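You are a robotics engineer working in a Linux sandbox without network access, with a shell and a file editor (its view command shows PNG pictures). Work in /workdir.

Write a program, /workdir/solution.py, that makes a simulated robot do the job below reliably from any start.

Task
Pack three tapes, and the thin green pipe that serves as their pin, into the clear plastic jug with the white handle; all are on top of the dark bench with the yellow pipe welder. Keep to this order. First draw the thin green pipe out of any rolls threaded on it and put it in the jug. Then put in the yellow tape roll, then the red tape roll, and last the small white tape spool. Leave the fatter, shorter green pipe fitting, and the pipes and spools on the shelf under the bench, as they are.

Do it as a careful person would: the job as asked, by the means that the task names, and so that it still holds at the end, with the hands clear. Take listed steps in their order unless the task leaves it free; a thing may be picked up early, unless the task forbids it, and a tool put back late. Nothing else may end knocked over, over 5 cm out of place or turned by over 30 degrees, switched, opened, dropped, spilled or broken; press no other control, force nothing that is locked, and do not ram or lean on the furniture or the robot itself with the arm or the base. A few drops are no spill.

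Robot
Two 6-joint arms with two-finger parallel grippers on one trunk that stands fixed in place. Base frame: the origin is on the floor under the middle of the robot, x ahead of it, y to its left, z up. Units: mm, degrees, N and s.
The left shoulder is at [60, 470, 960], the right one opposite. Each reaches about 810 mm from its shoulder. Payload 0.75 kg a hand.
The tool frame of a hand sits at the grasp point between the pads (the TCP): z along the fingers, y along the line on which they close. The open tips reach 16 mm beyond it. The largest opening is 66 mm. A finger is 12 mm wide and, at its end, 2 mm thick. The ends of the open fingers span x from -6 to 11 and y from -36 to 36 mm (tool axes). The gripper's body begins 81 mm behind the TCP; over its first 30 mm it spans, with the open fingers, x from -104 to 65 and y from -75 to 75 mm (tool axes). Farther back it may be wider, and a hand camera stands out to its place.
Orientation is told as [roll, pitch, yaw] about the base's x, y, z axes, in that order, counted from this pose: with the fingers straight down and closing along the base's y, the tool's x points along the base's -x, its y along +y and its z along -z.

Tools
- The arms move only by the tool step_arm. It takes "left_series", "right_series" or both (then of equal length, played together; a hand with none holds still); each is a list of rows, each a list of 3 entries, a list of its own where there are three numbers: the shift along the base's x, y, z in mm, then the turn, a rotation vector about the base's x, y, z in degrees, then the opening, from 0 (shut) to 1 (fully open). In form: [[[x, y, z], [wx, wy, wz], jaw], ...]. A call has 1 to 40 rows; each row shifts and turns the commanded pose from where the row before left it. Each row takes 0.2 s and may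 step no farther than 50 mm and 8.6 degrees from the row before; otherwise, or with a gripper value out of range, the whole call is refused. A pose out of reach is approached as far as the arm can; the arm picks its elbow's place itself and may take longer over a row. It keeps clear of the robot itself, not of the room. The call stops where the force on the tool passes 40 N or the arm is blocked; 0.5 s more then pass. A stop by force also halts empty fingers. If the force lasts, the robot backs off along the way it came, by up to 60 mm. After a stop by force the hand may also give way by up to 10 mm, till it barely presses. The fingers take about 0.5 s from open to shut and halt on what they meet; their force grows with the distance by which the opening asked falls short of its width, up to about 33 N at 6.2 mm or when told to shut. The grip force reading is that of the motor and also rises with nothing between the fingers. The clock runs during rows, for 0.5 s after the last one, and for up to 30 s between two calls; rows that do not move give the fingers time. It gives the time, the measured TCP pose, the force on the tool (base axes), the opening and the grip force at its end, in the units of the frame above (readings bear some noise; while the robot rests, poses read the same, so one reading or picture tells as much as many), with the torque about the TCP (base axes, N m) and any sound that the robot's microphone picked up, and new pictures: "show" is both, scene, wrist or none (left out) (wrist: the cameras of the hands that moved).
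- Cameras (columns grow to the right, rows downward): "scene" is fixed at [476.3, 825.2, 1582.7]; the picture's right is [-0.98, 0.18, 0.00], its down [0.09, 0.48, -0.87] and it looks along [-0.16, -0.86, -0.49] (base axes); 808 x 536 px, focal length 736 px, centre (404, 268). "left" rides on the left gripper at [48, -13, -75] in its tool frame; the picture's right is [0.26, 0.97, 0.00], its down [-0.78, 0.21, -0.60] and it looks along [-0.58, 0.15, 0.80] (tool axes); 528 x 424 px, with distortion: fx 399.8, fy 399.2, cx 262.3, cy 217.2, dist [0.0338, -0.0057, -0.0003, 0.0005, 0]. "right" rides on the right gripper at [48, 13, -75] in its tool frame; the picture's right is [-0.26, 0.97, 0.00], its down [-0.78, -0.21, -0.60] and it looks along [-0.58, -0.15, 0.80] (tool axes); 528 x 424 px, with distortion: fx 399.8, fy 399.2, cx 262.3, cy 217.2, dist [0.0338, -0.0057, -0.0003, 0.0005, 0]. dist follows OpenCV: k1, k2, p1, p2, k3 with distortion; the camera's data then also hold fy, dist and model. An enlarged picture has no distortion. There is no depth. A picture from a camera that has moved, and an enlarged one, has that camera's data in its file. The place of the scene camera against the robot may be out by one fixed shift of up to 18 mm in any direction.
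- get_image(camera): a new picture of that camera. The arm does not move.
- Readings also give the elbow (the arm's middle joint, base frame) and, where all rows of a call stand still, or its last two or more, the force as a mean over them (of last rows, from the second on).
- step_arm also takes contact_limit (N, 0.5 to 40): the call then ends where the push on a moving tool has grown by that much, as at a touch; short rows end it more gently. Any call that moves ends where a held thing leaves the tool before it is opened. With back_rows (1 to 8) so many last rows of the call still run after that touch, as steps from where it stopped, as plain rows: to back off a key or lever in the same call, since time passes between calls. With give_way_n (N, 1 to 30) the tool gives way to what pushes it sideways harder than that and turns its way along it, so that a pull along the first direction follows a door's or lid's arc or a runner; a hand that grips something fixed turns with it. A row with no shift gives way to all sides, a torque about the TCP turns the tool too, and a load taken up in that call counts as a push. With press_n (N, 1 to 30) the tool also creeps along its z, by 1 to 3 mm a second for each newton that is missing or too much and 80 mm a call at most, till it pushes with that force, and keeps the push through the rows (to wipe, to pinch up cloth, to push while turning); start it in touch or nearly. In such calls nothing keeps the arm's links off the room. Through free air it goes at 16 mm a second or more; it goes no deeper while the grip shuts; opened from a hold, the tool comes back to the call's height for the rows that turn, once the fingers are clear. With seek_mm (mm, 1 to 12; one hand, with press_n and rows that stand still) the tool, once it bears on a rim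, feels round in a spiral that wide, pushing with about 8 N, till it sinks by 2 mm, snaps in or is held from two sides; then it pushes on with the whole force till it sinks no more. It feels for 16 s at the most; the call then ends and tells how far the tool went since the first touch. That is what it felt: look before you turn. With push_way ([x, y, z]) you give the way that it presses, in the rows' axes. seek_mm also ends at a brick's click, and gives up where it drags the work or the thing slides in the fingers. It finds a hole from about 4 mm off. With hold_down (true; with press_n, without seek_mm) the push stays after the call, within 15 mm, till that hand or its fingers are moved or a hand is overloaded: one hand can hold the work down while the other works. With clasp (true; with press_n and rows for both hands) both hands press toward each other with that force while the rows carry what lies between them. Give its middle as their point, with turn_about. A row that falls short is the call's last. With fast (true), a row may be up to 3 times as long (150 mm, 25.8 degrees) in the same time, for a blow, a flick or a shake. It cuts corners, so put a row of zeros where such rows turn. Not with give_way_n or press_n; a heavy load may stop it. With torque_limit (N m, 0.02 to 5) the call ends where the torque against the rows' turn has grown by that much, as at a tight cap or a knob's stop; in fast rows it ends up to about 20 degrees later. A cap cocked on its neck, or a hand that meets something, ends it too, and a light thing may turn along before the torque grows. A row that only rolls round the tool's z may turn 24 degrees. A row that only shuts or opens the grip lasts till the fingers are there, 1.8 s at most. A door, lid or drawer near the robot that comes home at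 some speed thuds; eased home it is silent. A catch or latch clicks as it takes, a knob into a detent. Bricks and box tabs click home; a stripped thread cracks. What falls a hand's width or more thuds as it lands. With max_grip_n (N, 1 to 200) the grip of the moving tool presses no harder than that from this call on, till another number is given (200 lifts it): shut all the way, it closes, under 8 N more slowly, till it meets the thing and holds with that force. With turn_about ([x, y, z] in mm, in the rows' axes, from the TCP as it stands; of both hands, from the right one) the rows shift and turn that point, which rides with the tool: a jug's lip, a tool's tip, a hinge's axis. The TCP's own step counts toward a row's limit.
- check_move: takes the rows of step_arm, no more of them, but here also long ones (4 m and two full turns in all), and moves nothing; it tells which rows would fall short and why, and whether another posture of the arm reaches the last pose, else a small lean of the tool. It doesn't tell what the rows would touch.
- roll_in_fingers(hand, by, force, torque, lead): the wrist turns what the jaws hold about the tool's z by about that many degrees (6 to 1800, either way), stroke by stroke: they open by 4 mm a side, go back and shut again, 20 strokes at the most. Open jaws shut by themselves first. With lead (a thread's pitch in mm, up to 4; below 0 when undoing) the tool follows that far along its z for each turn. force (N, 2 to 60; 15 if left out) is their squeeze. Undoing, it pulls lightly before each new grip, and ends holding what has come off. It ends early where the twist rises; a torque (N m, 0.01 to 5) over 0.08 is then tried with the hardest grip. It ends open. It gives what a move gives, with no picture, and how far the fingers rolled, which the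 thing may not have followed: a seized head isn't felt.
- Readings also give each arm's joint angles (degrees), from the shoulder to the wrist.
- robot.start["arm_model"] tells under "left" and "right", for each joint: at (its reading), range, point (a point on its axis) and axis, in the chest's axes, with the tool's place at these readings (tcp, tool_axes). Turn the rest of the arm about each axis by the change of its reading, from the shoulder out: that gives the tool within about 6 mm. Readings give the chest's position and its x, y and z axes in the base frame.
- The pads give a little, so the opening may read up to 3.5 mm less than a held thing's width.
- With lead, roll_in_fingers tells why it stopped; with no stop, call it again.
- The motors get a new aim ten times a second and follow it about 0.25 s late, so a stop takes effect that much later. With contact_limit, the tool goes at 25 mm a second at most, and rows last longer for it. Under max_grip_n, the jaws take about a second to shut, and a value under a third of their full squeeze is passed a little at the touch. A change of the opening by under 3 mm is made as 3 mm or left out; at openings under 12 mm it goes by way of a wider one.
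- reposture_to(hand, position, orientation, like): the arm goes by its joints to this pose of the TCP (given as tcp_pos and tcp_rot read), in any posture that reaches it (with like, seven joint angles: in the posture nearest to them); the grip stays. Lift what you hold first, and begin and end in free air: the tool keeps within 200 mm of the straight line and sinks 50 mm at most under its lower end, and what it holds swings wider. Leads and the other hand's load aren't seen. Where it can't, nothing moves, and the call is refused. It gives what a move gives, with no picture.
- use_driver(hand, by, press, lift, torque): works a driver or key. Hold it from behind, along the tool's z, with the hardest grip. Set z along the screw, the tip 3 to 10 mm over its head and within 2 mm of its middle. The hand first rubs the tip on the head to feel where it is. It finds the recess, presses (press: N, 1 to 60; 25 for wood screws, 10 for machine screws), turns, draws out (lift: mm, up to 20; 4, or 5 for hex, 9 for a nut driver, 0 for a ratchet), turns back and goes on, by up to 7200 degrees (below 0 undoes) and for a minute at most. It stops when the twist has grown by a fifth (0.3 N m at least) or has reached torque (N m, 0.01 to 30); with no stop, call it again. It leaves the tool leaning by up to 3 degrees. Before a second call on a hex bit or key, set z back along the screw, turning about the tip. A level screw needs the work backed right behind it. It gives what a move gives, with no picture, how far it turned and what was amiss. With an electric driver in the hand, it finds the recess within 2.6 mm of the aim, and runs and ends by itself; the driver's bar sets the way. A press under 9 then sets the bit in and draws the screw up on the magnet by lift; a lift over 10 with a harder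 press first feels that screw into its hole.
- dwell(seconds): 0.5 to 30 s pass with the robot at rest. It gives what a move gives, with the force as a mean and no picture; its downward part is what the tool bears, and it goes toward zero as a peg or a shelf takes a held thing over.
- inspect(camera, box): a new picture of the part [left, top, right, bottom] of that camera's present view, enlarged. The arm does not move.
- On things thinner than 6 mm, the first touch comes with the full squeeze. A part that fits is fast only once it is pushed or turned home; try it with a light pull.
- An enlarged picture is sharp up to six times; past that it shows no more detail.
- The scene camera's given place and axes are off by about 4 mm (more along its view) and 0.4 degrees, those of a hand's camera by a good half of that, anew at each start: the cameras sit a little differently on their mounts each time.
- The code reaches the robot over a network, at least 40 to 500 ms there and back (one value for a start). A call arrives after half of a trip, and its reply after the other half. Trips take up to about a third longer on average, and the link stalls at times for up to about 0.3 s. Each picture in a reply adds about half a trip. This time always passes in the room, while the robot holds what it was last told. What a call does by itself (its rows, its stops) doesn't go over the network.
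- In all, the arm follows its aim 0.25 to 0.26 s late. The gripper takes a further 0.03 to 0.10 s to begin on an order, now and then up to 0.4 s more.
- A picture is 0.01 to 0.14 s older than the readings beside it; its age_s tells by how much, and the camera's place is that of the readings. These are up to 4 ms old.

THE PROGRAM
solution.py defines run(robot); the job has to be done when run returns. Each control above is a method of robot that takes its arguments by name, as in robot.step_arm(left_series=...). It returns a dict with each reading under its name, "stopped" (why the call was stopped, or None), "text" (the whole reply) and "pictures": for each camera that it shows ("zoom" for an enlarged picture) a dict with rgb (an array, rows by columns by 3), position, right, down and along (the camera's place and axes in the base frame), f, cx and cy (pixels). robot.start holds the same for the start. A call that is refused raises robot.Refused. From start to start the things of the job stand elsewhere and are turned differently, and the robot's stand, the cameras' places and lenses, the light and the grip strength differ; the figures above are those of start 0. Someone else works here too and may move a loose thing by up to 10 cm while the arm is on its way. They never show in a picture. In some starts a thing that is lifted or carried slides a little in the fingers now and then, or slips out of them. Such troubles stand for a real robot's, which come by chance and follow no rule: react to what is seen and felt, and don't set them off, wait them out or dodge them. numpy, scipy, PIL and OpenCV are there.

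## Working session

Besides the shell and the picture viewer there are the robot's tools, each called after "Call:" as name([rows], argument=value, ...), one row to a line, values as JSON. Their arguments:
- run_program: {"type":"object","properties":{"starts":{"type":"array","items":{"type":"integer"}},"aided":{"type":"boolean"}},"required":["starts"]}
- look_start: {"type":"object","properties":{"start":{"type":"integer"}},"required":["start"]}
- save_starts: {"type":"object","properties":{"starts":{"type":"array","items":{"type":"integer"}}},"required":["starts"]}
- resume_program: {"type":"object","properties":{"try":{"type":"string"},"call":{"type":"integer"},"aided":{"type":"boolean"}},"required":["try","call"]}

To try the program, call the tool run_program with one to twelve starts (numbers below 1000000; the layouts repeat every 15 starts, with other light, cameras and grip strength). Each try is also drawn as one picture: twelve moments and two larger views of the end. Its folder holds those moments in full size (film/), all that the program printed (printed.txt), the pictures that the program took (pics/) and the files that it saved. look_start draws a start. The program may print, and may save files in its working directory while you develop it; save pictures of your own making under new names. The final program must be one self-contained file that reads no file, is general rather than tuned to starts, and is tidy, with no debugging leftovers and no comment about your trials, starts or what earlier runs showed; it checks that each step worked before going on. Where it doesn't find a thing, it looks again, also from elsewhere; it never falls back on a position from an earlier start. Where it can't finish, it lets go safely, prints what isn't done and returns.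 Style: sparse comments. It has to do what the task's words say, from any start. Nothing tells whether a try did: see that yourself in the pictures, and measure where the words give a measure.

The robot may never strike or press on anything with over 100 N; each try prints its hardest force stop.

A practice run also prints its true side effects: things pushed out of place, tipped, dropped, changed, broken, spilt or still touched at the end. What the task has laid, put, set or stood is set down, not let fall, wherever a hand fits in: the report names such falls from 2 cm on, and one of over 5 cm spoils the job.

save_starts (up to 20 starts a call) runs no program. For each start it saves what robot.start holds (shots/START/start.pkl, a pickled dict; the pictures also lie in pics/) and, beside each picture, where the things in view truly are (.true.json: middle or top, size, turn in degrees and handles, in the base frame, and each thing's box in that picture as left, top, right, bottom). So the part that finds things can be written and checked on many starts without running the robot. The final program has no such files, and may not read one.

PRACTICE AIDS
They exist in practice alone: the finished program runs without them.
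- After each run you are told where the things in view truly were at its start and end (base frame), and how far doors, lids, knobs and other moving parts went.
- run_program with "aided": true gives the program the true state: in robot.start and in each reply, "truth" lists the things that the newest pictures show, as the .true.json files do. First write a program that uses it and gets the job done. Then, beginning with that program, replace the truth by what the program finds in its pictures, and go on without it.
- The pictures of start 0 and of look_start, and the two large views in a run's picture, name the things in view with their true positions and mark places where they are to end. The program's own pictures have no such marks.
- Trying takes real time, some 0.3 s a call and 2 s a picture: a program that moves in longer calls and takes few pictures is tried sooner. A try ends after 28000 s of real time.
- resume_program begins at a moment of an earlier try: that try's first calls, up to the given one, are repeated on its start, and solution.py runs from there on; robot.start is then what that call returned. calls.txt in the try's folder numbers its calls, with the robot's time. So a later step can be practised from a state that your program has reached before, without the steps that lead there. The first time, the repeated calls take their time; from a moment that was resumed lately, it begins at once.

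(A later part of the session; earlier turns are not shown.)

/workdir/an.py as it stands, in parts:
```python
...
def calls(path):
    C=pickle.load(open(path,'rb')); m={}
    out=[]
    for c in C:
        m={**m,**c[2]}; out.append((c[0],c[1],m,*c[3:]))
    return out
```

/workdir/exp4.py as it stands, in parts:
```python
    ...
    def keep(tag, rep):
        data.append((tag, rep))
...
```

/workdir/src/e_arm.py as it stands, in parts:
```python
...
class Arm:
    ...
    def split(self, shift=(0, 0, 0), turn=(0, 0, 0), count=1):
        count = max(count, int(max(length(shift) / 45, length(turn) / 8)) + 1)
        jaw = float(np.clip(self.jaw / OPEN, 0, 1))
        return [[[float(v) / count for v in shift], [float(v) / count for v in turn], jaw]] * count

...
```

View /workdir/runs/032_start522/film.png

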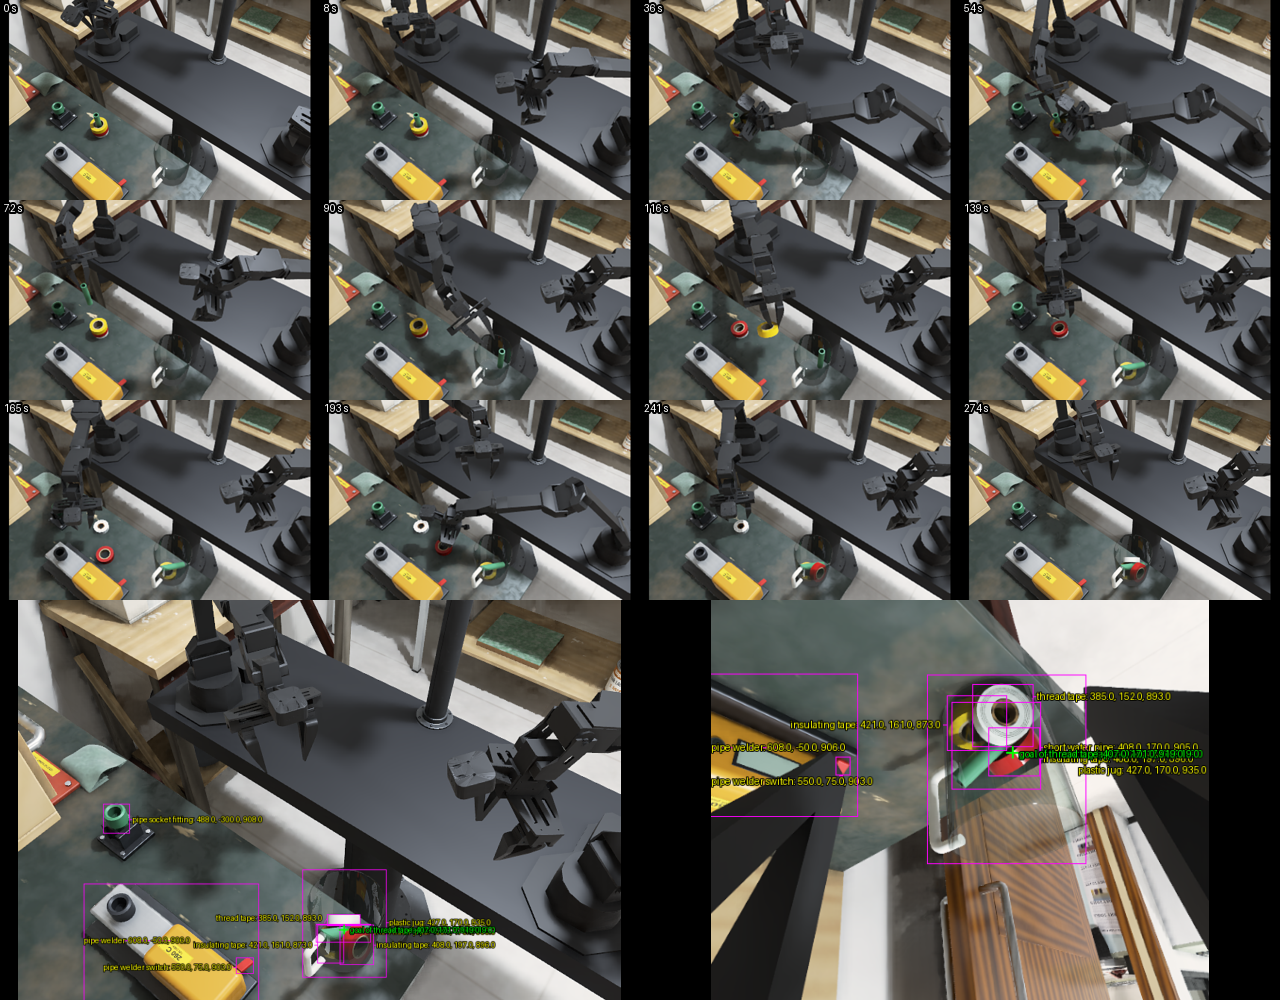

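View /workdir/runs/032_start607/film.png

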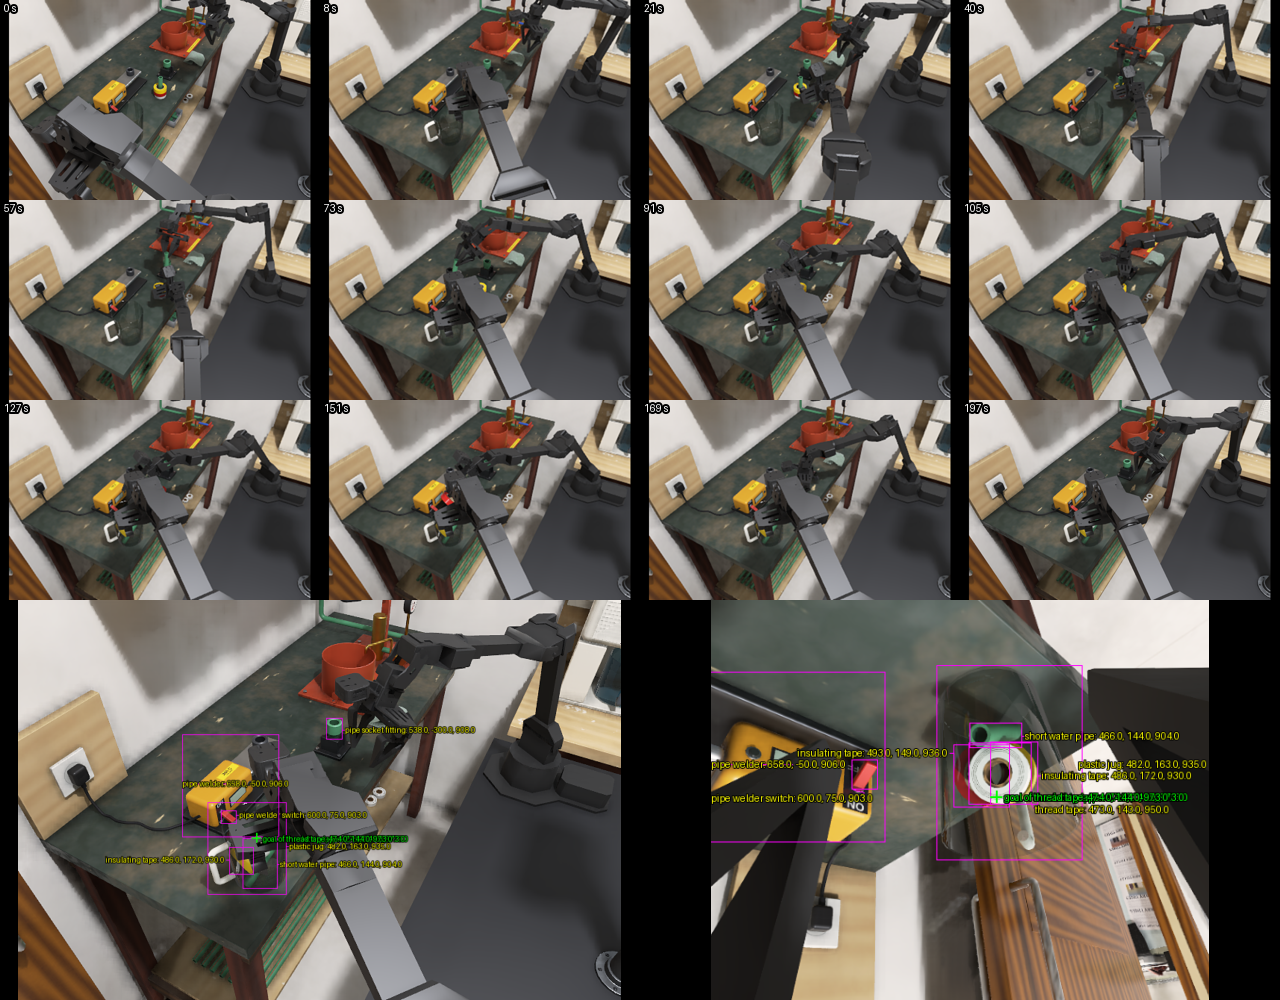

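```bash
cd /workdir && ls runs/032_start522/pics | head -80 | tr '\n' ' '; echo; awk '$2>130 && $2<200' runs/032_start522/calls.txt | tr '\n' ';'; python3 - <<'P'
from PIL import Image
import glob
print(Image.open(glob.glob('runs/032_start522/film/*')[0]).size)
for k,ss in enumerate([(523,524),(600,601),(602,603),(604,605),(606,608)]):
    m=Image.new('RGB',(1280,1210),'white')
    for i,s in enumerate(ss): m.paste(Image.open(f'runs/032_start{s}/film.png').crop((0,0,1280,600)),(0,610*i))
    m.save(f'tmp/pair{k}.png')
P
```

```text
000_left.json 000_left.png 000_right.json 000_right.png 000_scene.json 000_scene.png 001_scene.json 001_scene.png 003_right.json 003_right.png 004_scene.json 004_scene.png 008_left.json 008_left.png 010_left.json 010_left.png 017_right.json 017_right.png 020_right.json 020_right.png 021_left.json 021_left.png 024_left.json 024_left.png 033_right.json 033_right.png 035_right.json 035_right.png 037_right.json 037_right.png 060_left.json 060_left.png 061_right.json 061_right.png 070_left.json 070_left.png 071_right.json 071_right.png 086_left.json 086_left.png 088_left.json 088_left.png 091_left.json 091_left.png 093_left.json 093_left.png 094_right.json 094_right.png 098_right.json 098_right.png 105_right.json 105_right.png 111_left.json 111_left.png 112_right.json 112_right.png 123_left.json 123_left.png 125_left.json 125_left.png 127_left.json 127_left.png 130_left.json 130_left.png 131_right.json 131_right.png 135_right.json 135_right.png 141_right.json 141_right.png 145_left.json 145_left.png 149_right.json 149_right.png 152_right.json 152_right.png 154_left.json 154_left.png 157_left.json 157_left.png 
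102 131.0 s step_arm;103 131.1 s get_image;104 135.3 s step_arm;105 135.4 s get_image;106 137.2 s step_arm;107 137.2 s get_image;108 139.0 s step_arm;109 139.1 s get_image;110 139.4 s get_image;111 140.9 s step_arm;112 141.6 s step_arm;113 142.4 s step_arm;114 142.5 s get_image;115 143.8 s step_arm;116 144.7 s step_arm;117 145.9 s step_arm;118 147.2 s step_arm;119 147.3 s get_image;120 149.7 s step_arm;121 150.9 s step_arm;122 152.8 s step_arm;123 152.9 s get_image;124 155.9 s step_arm;125 156.9 s step_arm;126 156.9 s get_image;127 159.8 s step_arm;128 160.6 s step_arm;129 160.6 s get_image;130 162.9 s step_arm;131 162.9 s get_image;132 164.7 s step_arm;133 164.8 s get_image;134 166.3 s step_arm;135 166.4 s get_image;136 167.7 s step_arm;137 169.5 s step_arm;138 169.5 s get_image;139 172.6 s step_arm;140 173.5 s step_arm;141 173.6 s get_image;142 175.7 s step_arm;143 175.8 s get_image;144 180.4 s step_arm;145 183.3 s step_arm;146 185.1 s step_arm;147 185.1 s get_image;148 187.0 s step_arm;149 188.0 s step_arm;150 188.8 s step_arm;151 188.8 s get_image;152 190.5 s get_image;153 192.2 s step_arm;154 193.0 s step_arm;155 193.7 s step_arm;156 193.8 s get_image;157 195.1 s step_arm;158 196.0 s step_arm;159 197.2 s step_arm;160 198.6 s step_arm;161 199.3 s step_arm;162 199.4 s get_image;(640, 400)
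```

View /workdir/tmp/pair0.png

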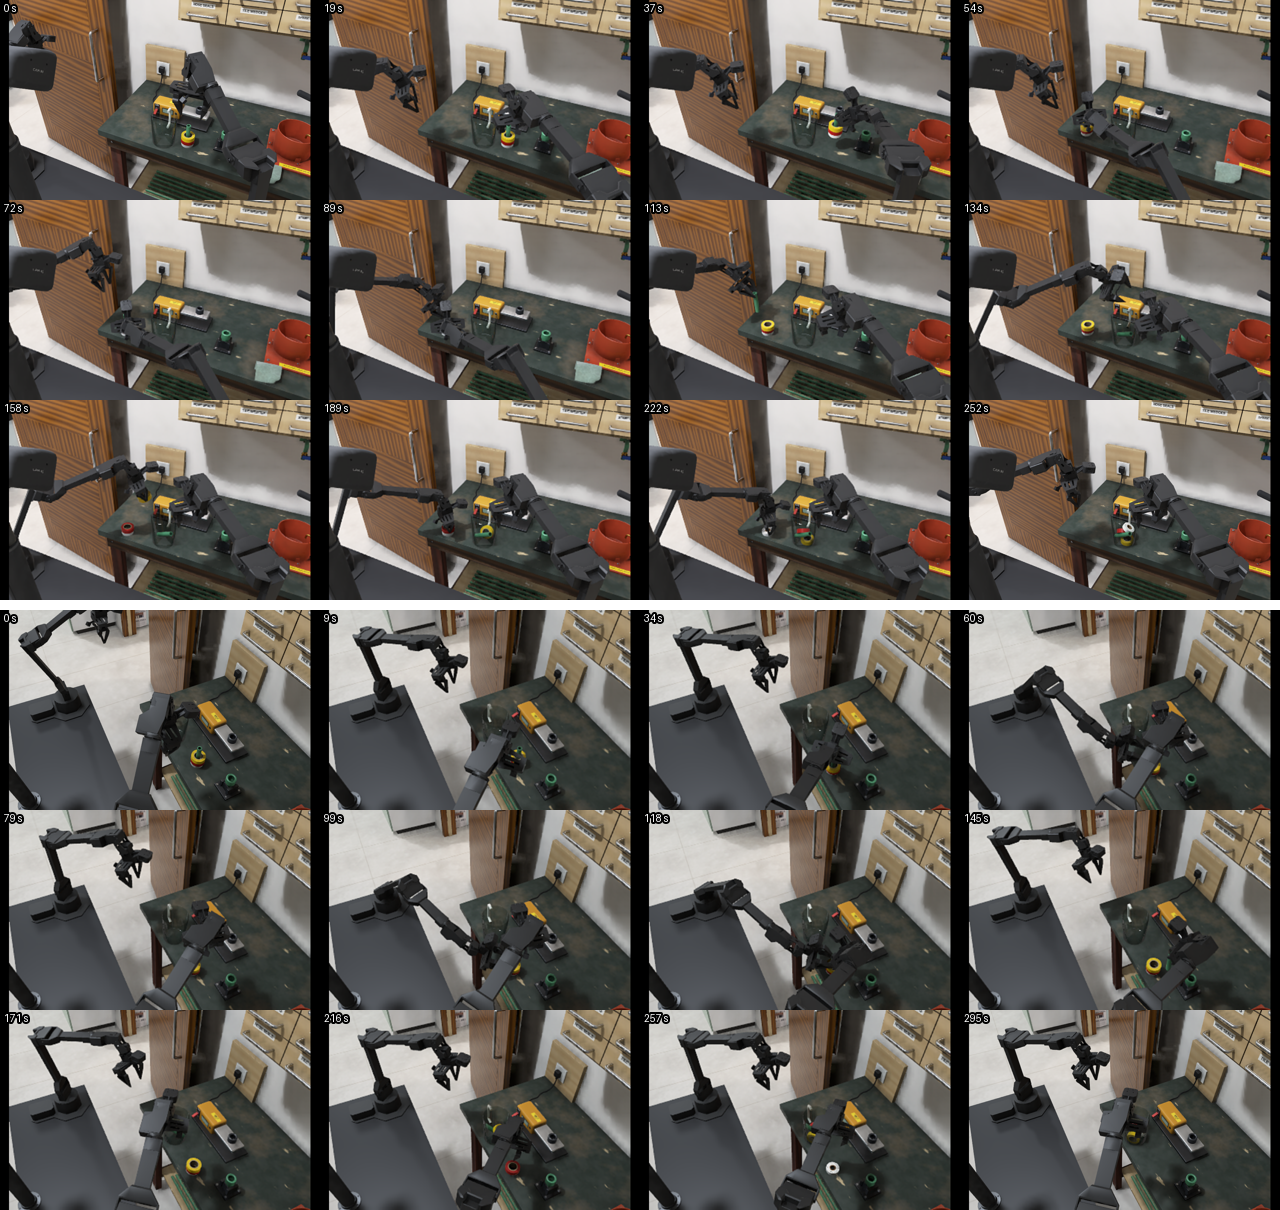

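View /workdir/tmp/pair1.png

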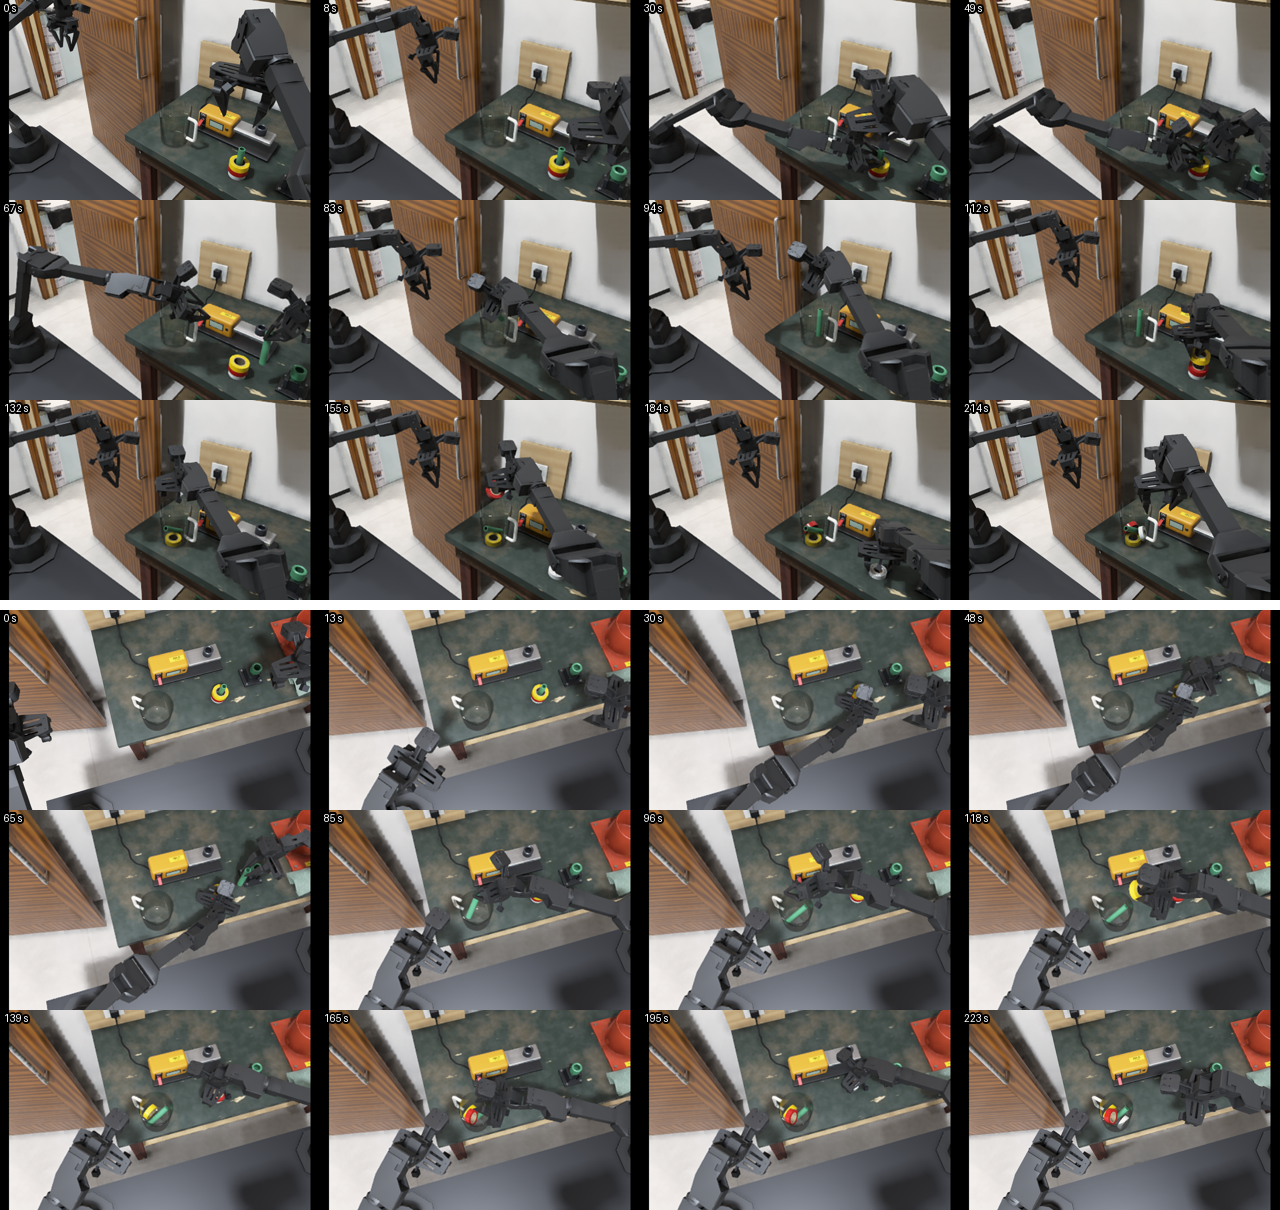

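View /workdir/tmp/pair2.png

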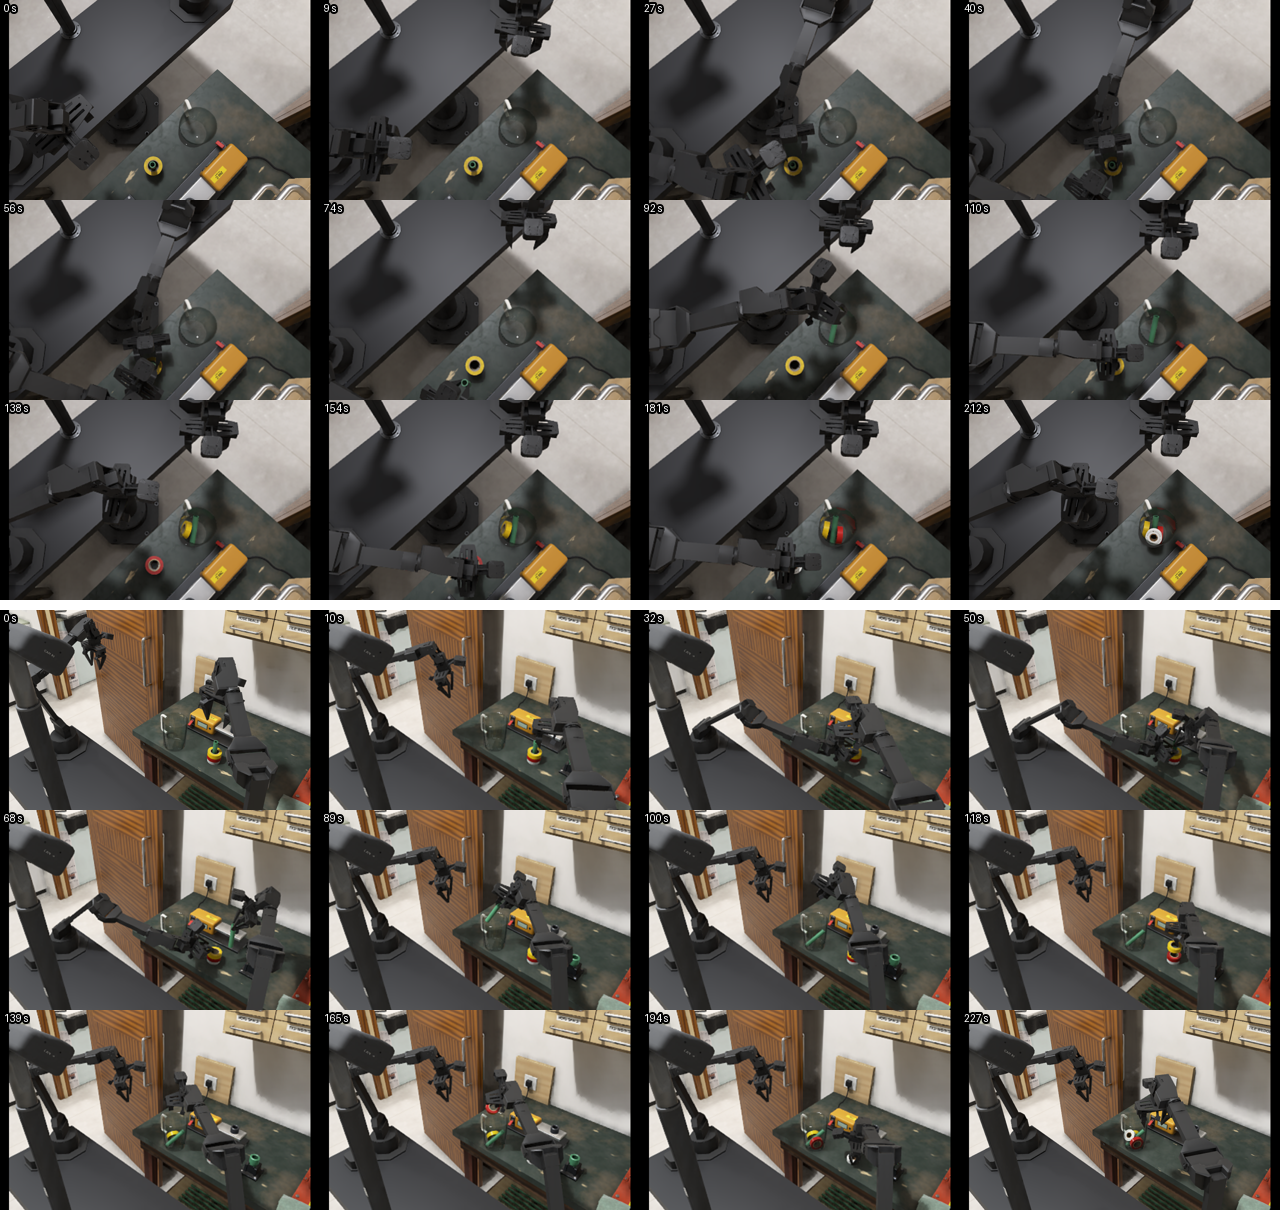

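View /workdir/tmp/pair3.png

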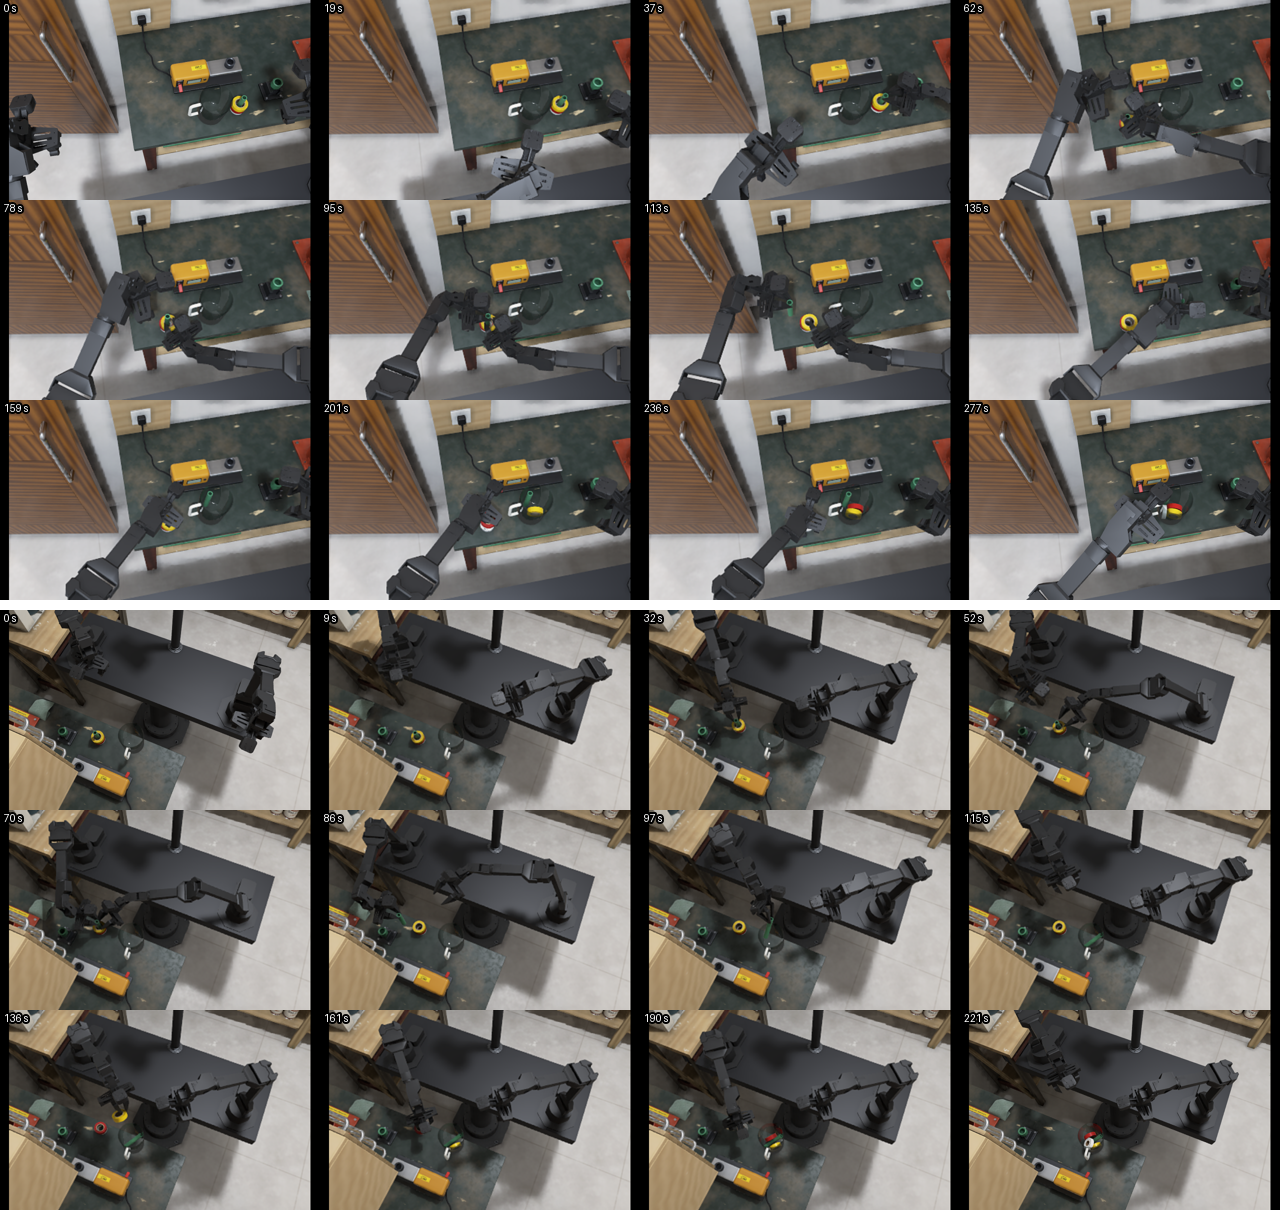

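View /workdir/tmp/pair4.png

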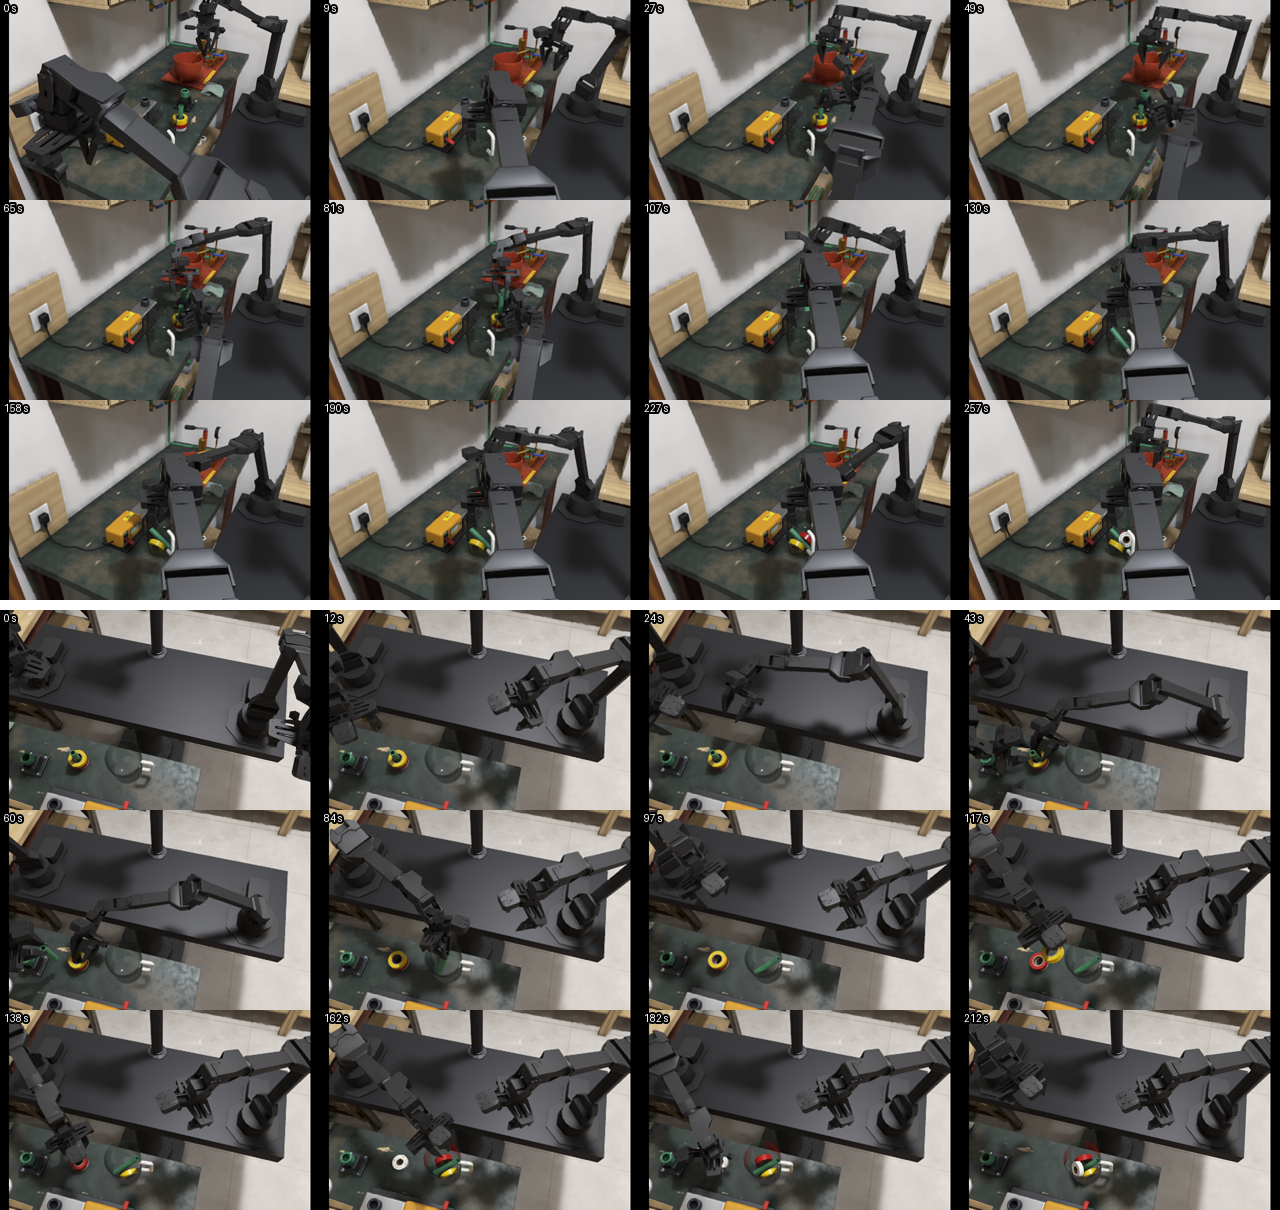

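```bash
cd /workdir && ls runs/032_start522/pics/*.png | xargs -n1 basename | tr '\n' ' '; echo; cat runs/032_start522/pics/149_right.json
```

```text
000_left.png 000_right.png 000_scene.png 001_scene.png 003_right.png 004_scene.png 008_left.png 010_left.png 017_right.png 020_right.png 021_left.png 024_left.png 033_right.png 035_right.png 037_right.png 060_left.png 061_right.png 070_left.png 071_right.png 086_left.png 088_left.png 091_left.png 093_left.png 094_right.png 098_right.png 105_right.png 111_left.png 112_right.png 123_left.png 125_left.png 127_left.png 130_left.png 131_right.png 135_right.png 141_right.png 145_left.png 149_right.png 152_right.png 154_left.png 157_left.png 159_left.png 162_left.png 166_right.png 168_right.png 173_right.png 177_right.png 178_left.png 183_left.png 189_left.png 195_right.png 196_left.png 207_right.png 210_left.png 213_left.png 215_left.png 218_left.png 220_left.png 223_left.png 224_right.png 226_right.png 231_right.png 236_left.png 237_right.png 247_left.png 252_right.png 253_right.png 254_left.png 
{"position": [252.0, -276.0, 1133.0], "right": [-0.4408, 0.8971, 0.0312], "down": [0.5855, 0.261, 0.7674], "along": [0.6803, 0.3567, -0.6403], "f": 399.8, "cx": 262.3, "cy": 217.2, "fy": 399.2, "dist": [0.0338, -0.0057, -0.0003, 0.0005, 0], "model": "radial", "age_s": 0.029}
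```

```bash
cd /workdir && python3 - <<'P'
from PIL import Image, ImageDraw
import glob,os
def sheet(s,keep,out,cols=5):
    fs=sorted(glob.glob(f'runs/032_start{s}/pics/*.png'))[3:]
    ts=[l.split()[1] for l in open(f'runs/032_start{s}/calls.txt') if 'get_image' in l]
    print(s,len(fs),len(ts))
    sel=[(f,t) for f,t in zip(fs,ts) if keep(os.path.basename(f),float(t))]
    w,h=264,212
    m=Image.new('RGB',(w*cols,h*-(-len(sel)//cols)))
    for i,(f,t) in enumerate(sel):
        im=Image.open(f).convert('RGB').resize((w,h)); d=ImageDraw.Draw(im); d.rectangle((0,0,130,12),fill='black'); d.text((2,0),os.path.basename(f)[:-4]+' '+t+'s',fill='white')
        m.paste(im,(w*(i%cols),h*(i//cols)))
    m.save(out)
sheet(522,lambda f,t:135<t<170,'tmp/s522.png')
sheet(524,lambda f,t:52<t<112,'tmp/s524.png')
sheet(607,lambda f,t:t>70 and 'left' in f,'tmp/s607.png')
P
awk '$2>55 && $2<100' runs/032_start524/calls.txt | tr '\n' ';'
```

```text
522 64 64
524 57 57
607 45 45
35 55.8 s step_arm;36 56.0 s get_image;37 58.0 s step_arm;38 59.0 s step_arm;39 60.1 s step_arm;40 61.0 s step_arm;41 61.2 s get_image;42 63.1 s get_image;43 65.0 s step_arm;44 66.2 s step_arm;45 67.2 s step_arm;46 67.4 s get_image;47 69.6 s step_arm;48 70.5 s step_arm;49 71.7 s step_arm;50 73.8 s step_arm;51 79.1 s step_arm;52 80.2 s step_arm;53 80.5 s get_image;54 83.7 s step_arm;55 83.9 s get_image;56 84.5 s get_image;57 87.8 s step_arm;58 92.8 s step_arm;59 93.0 s get_image;60 95.2 s step_arm;61 96.1 s step_arm;62 96.3 s get_image;63 96.9 s get_image;64 99.3 s step_arm;65 99.5 s get_image;
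```

View /workdir/tmp/s522.png

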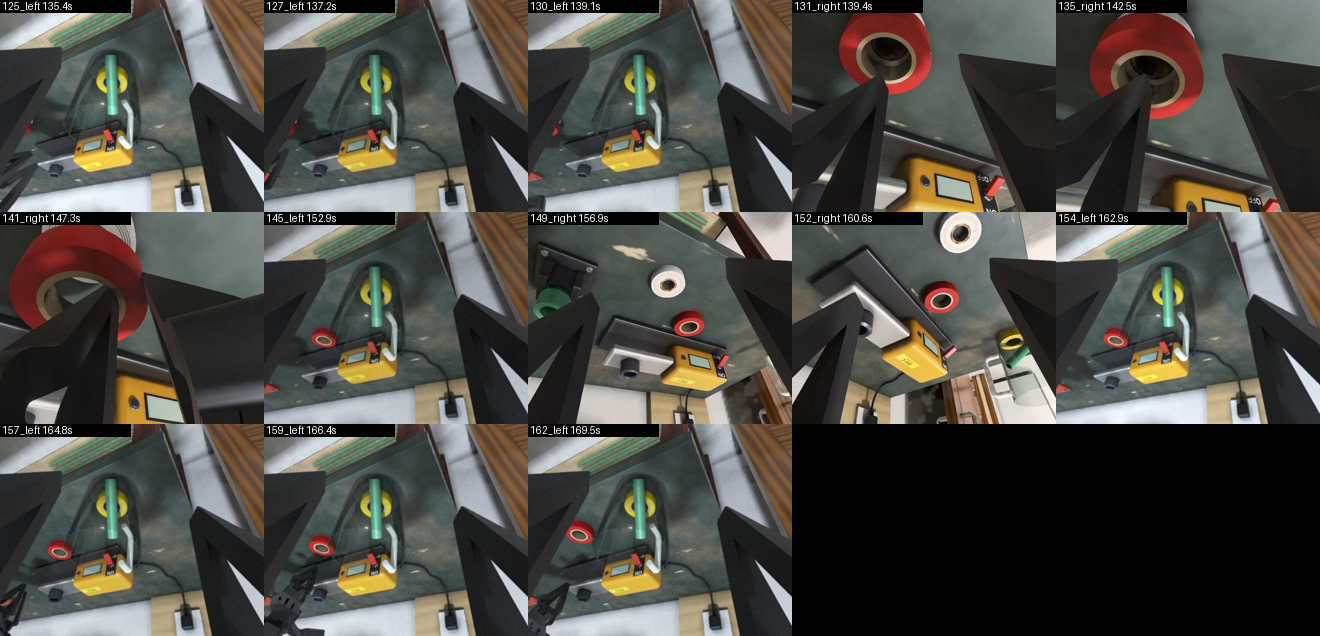

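View /workdir/tmp/s524.png

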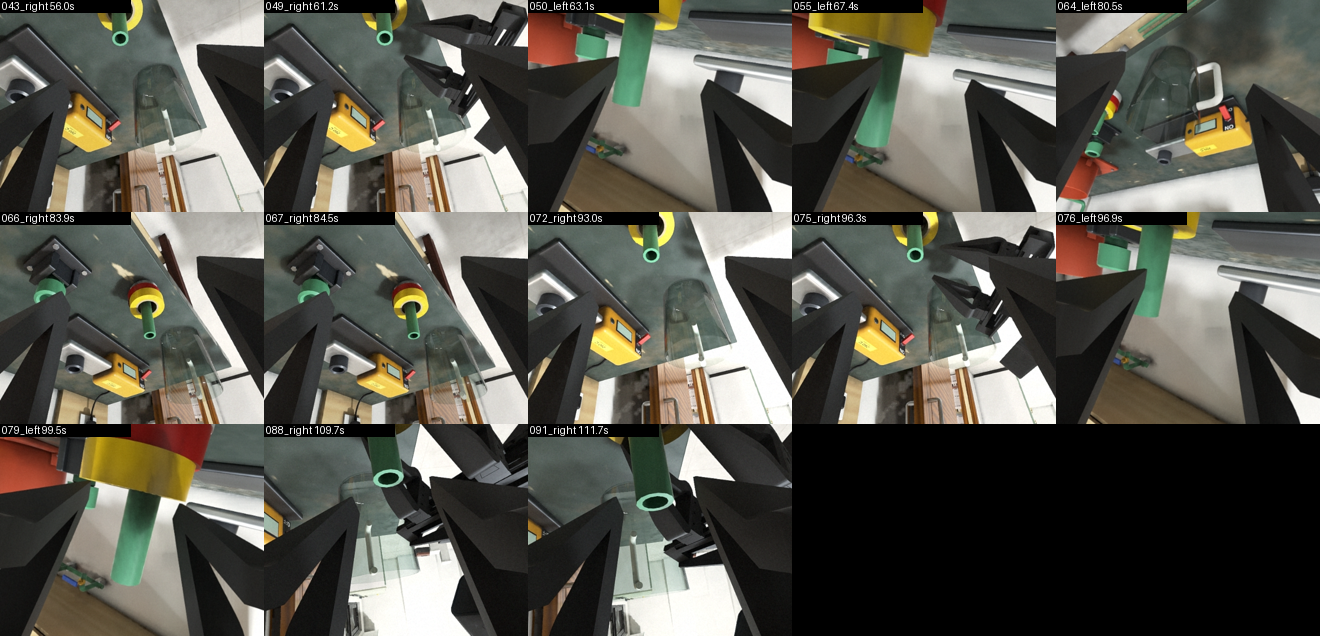

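View /workdir/tmp/s607.png

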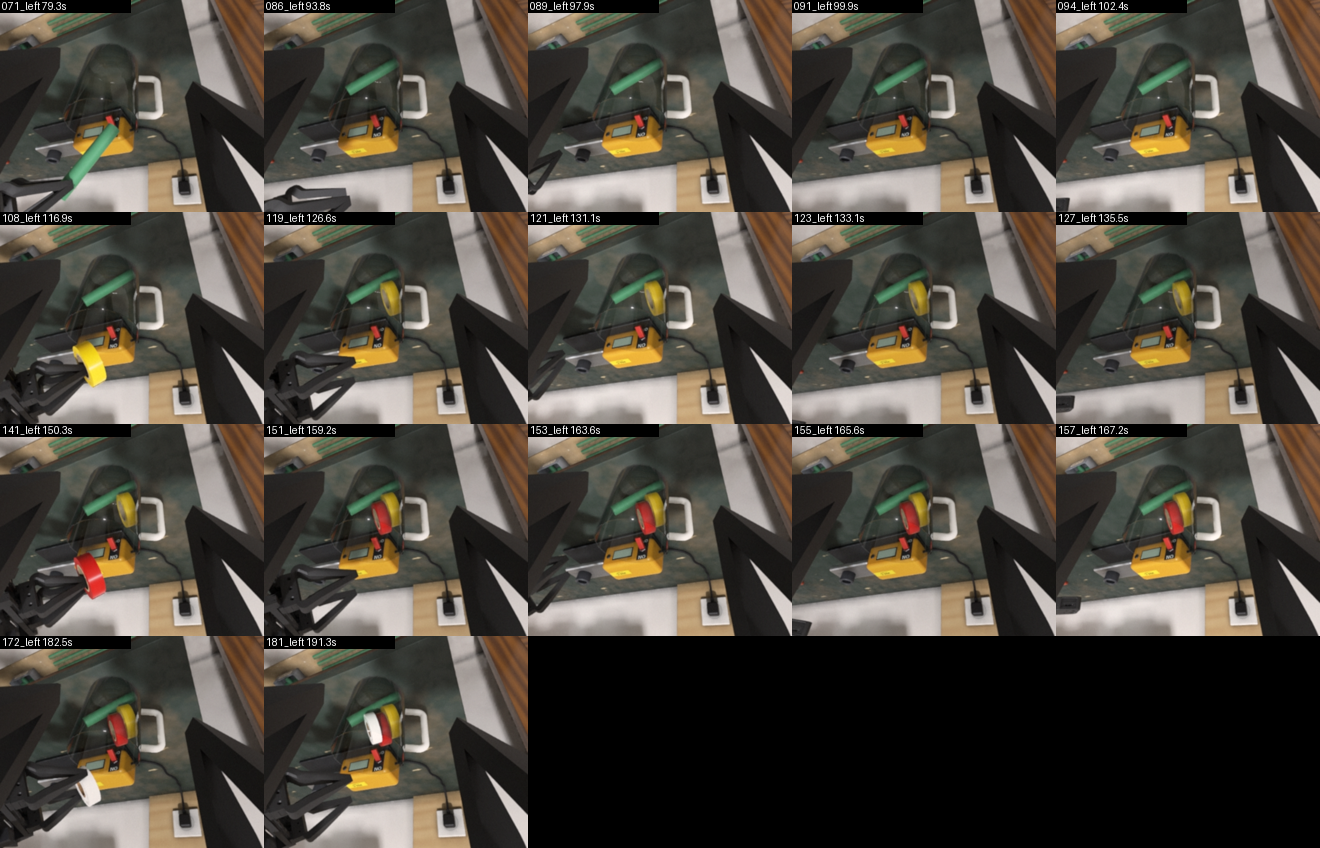

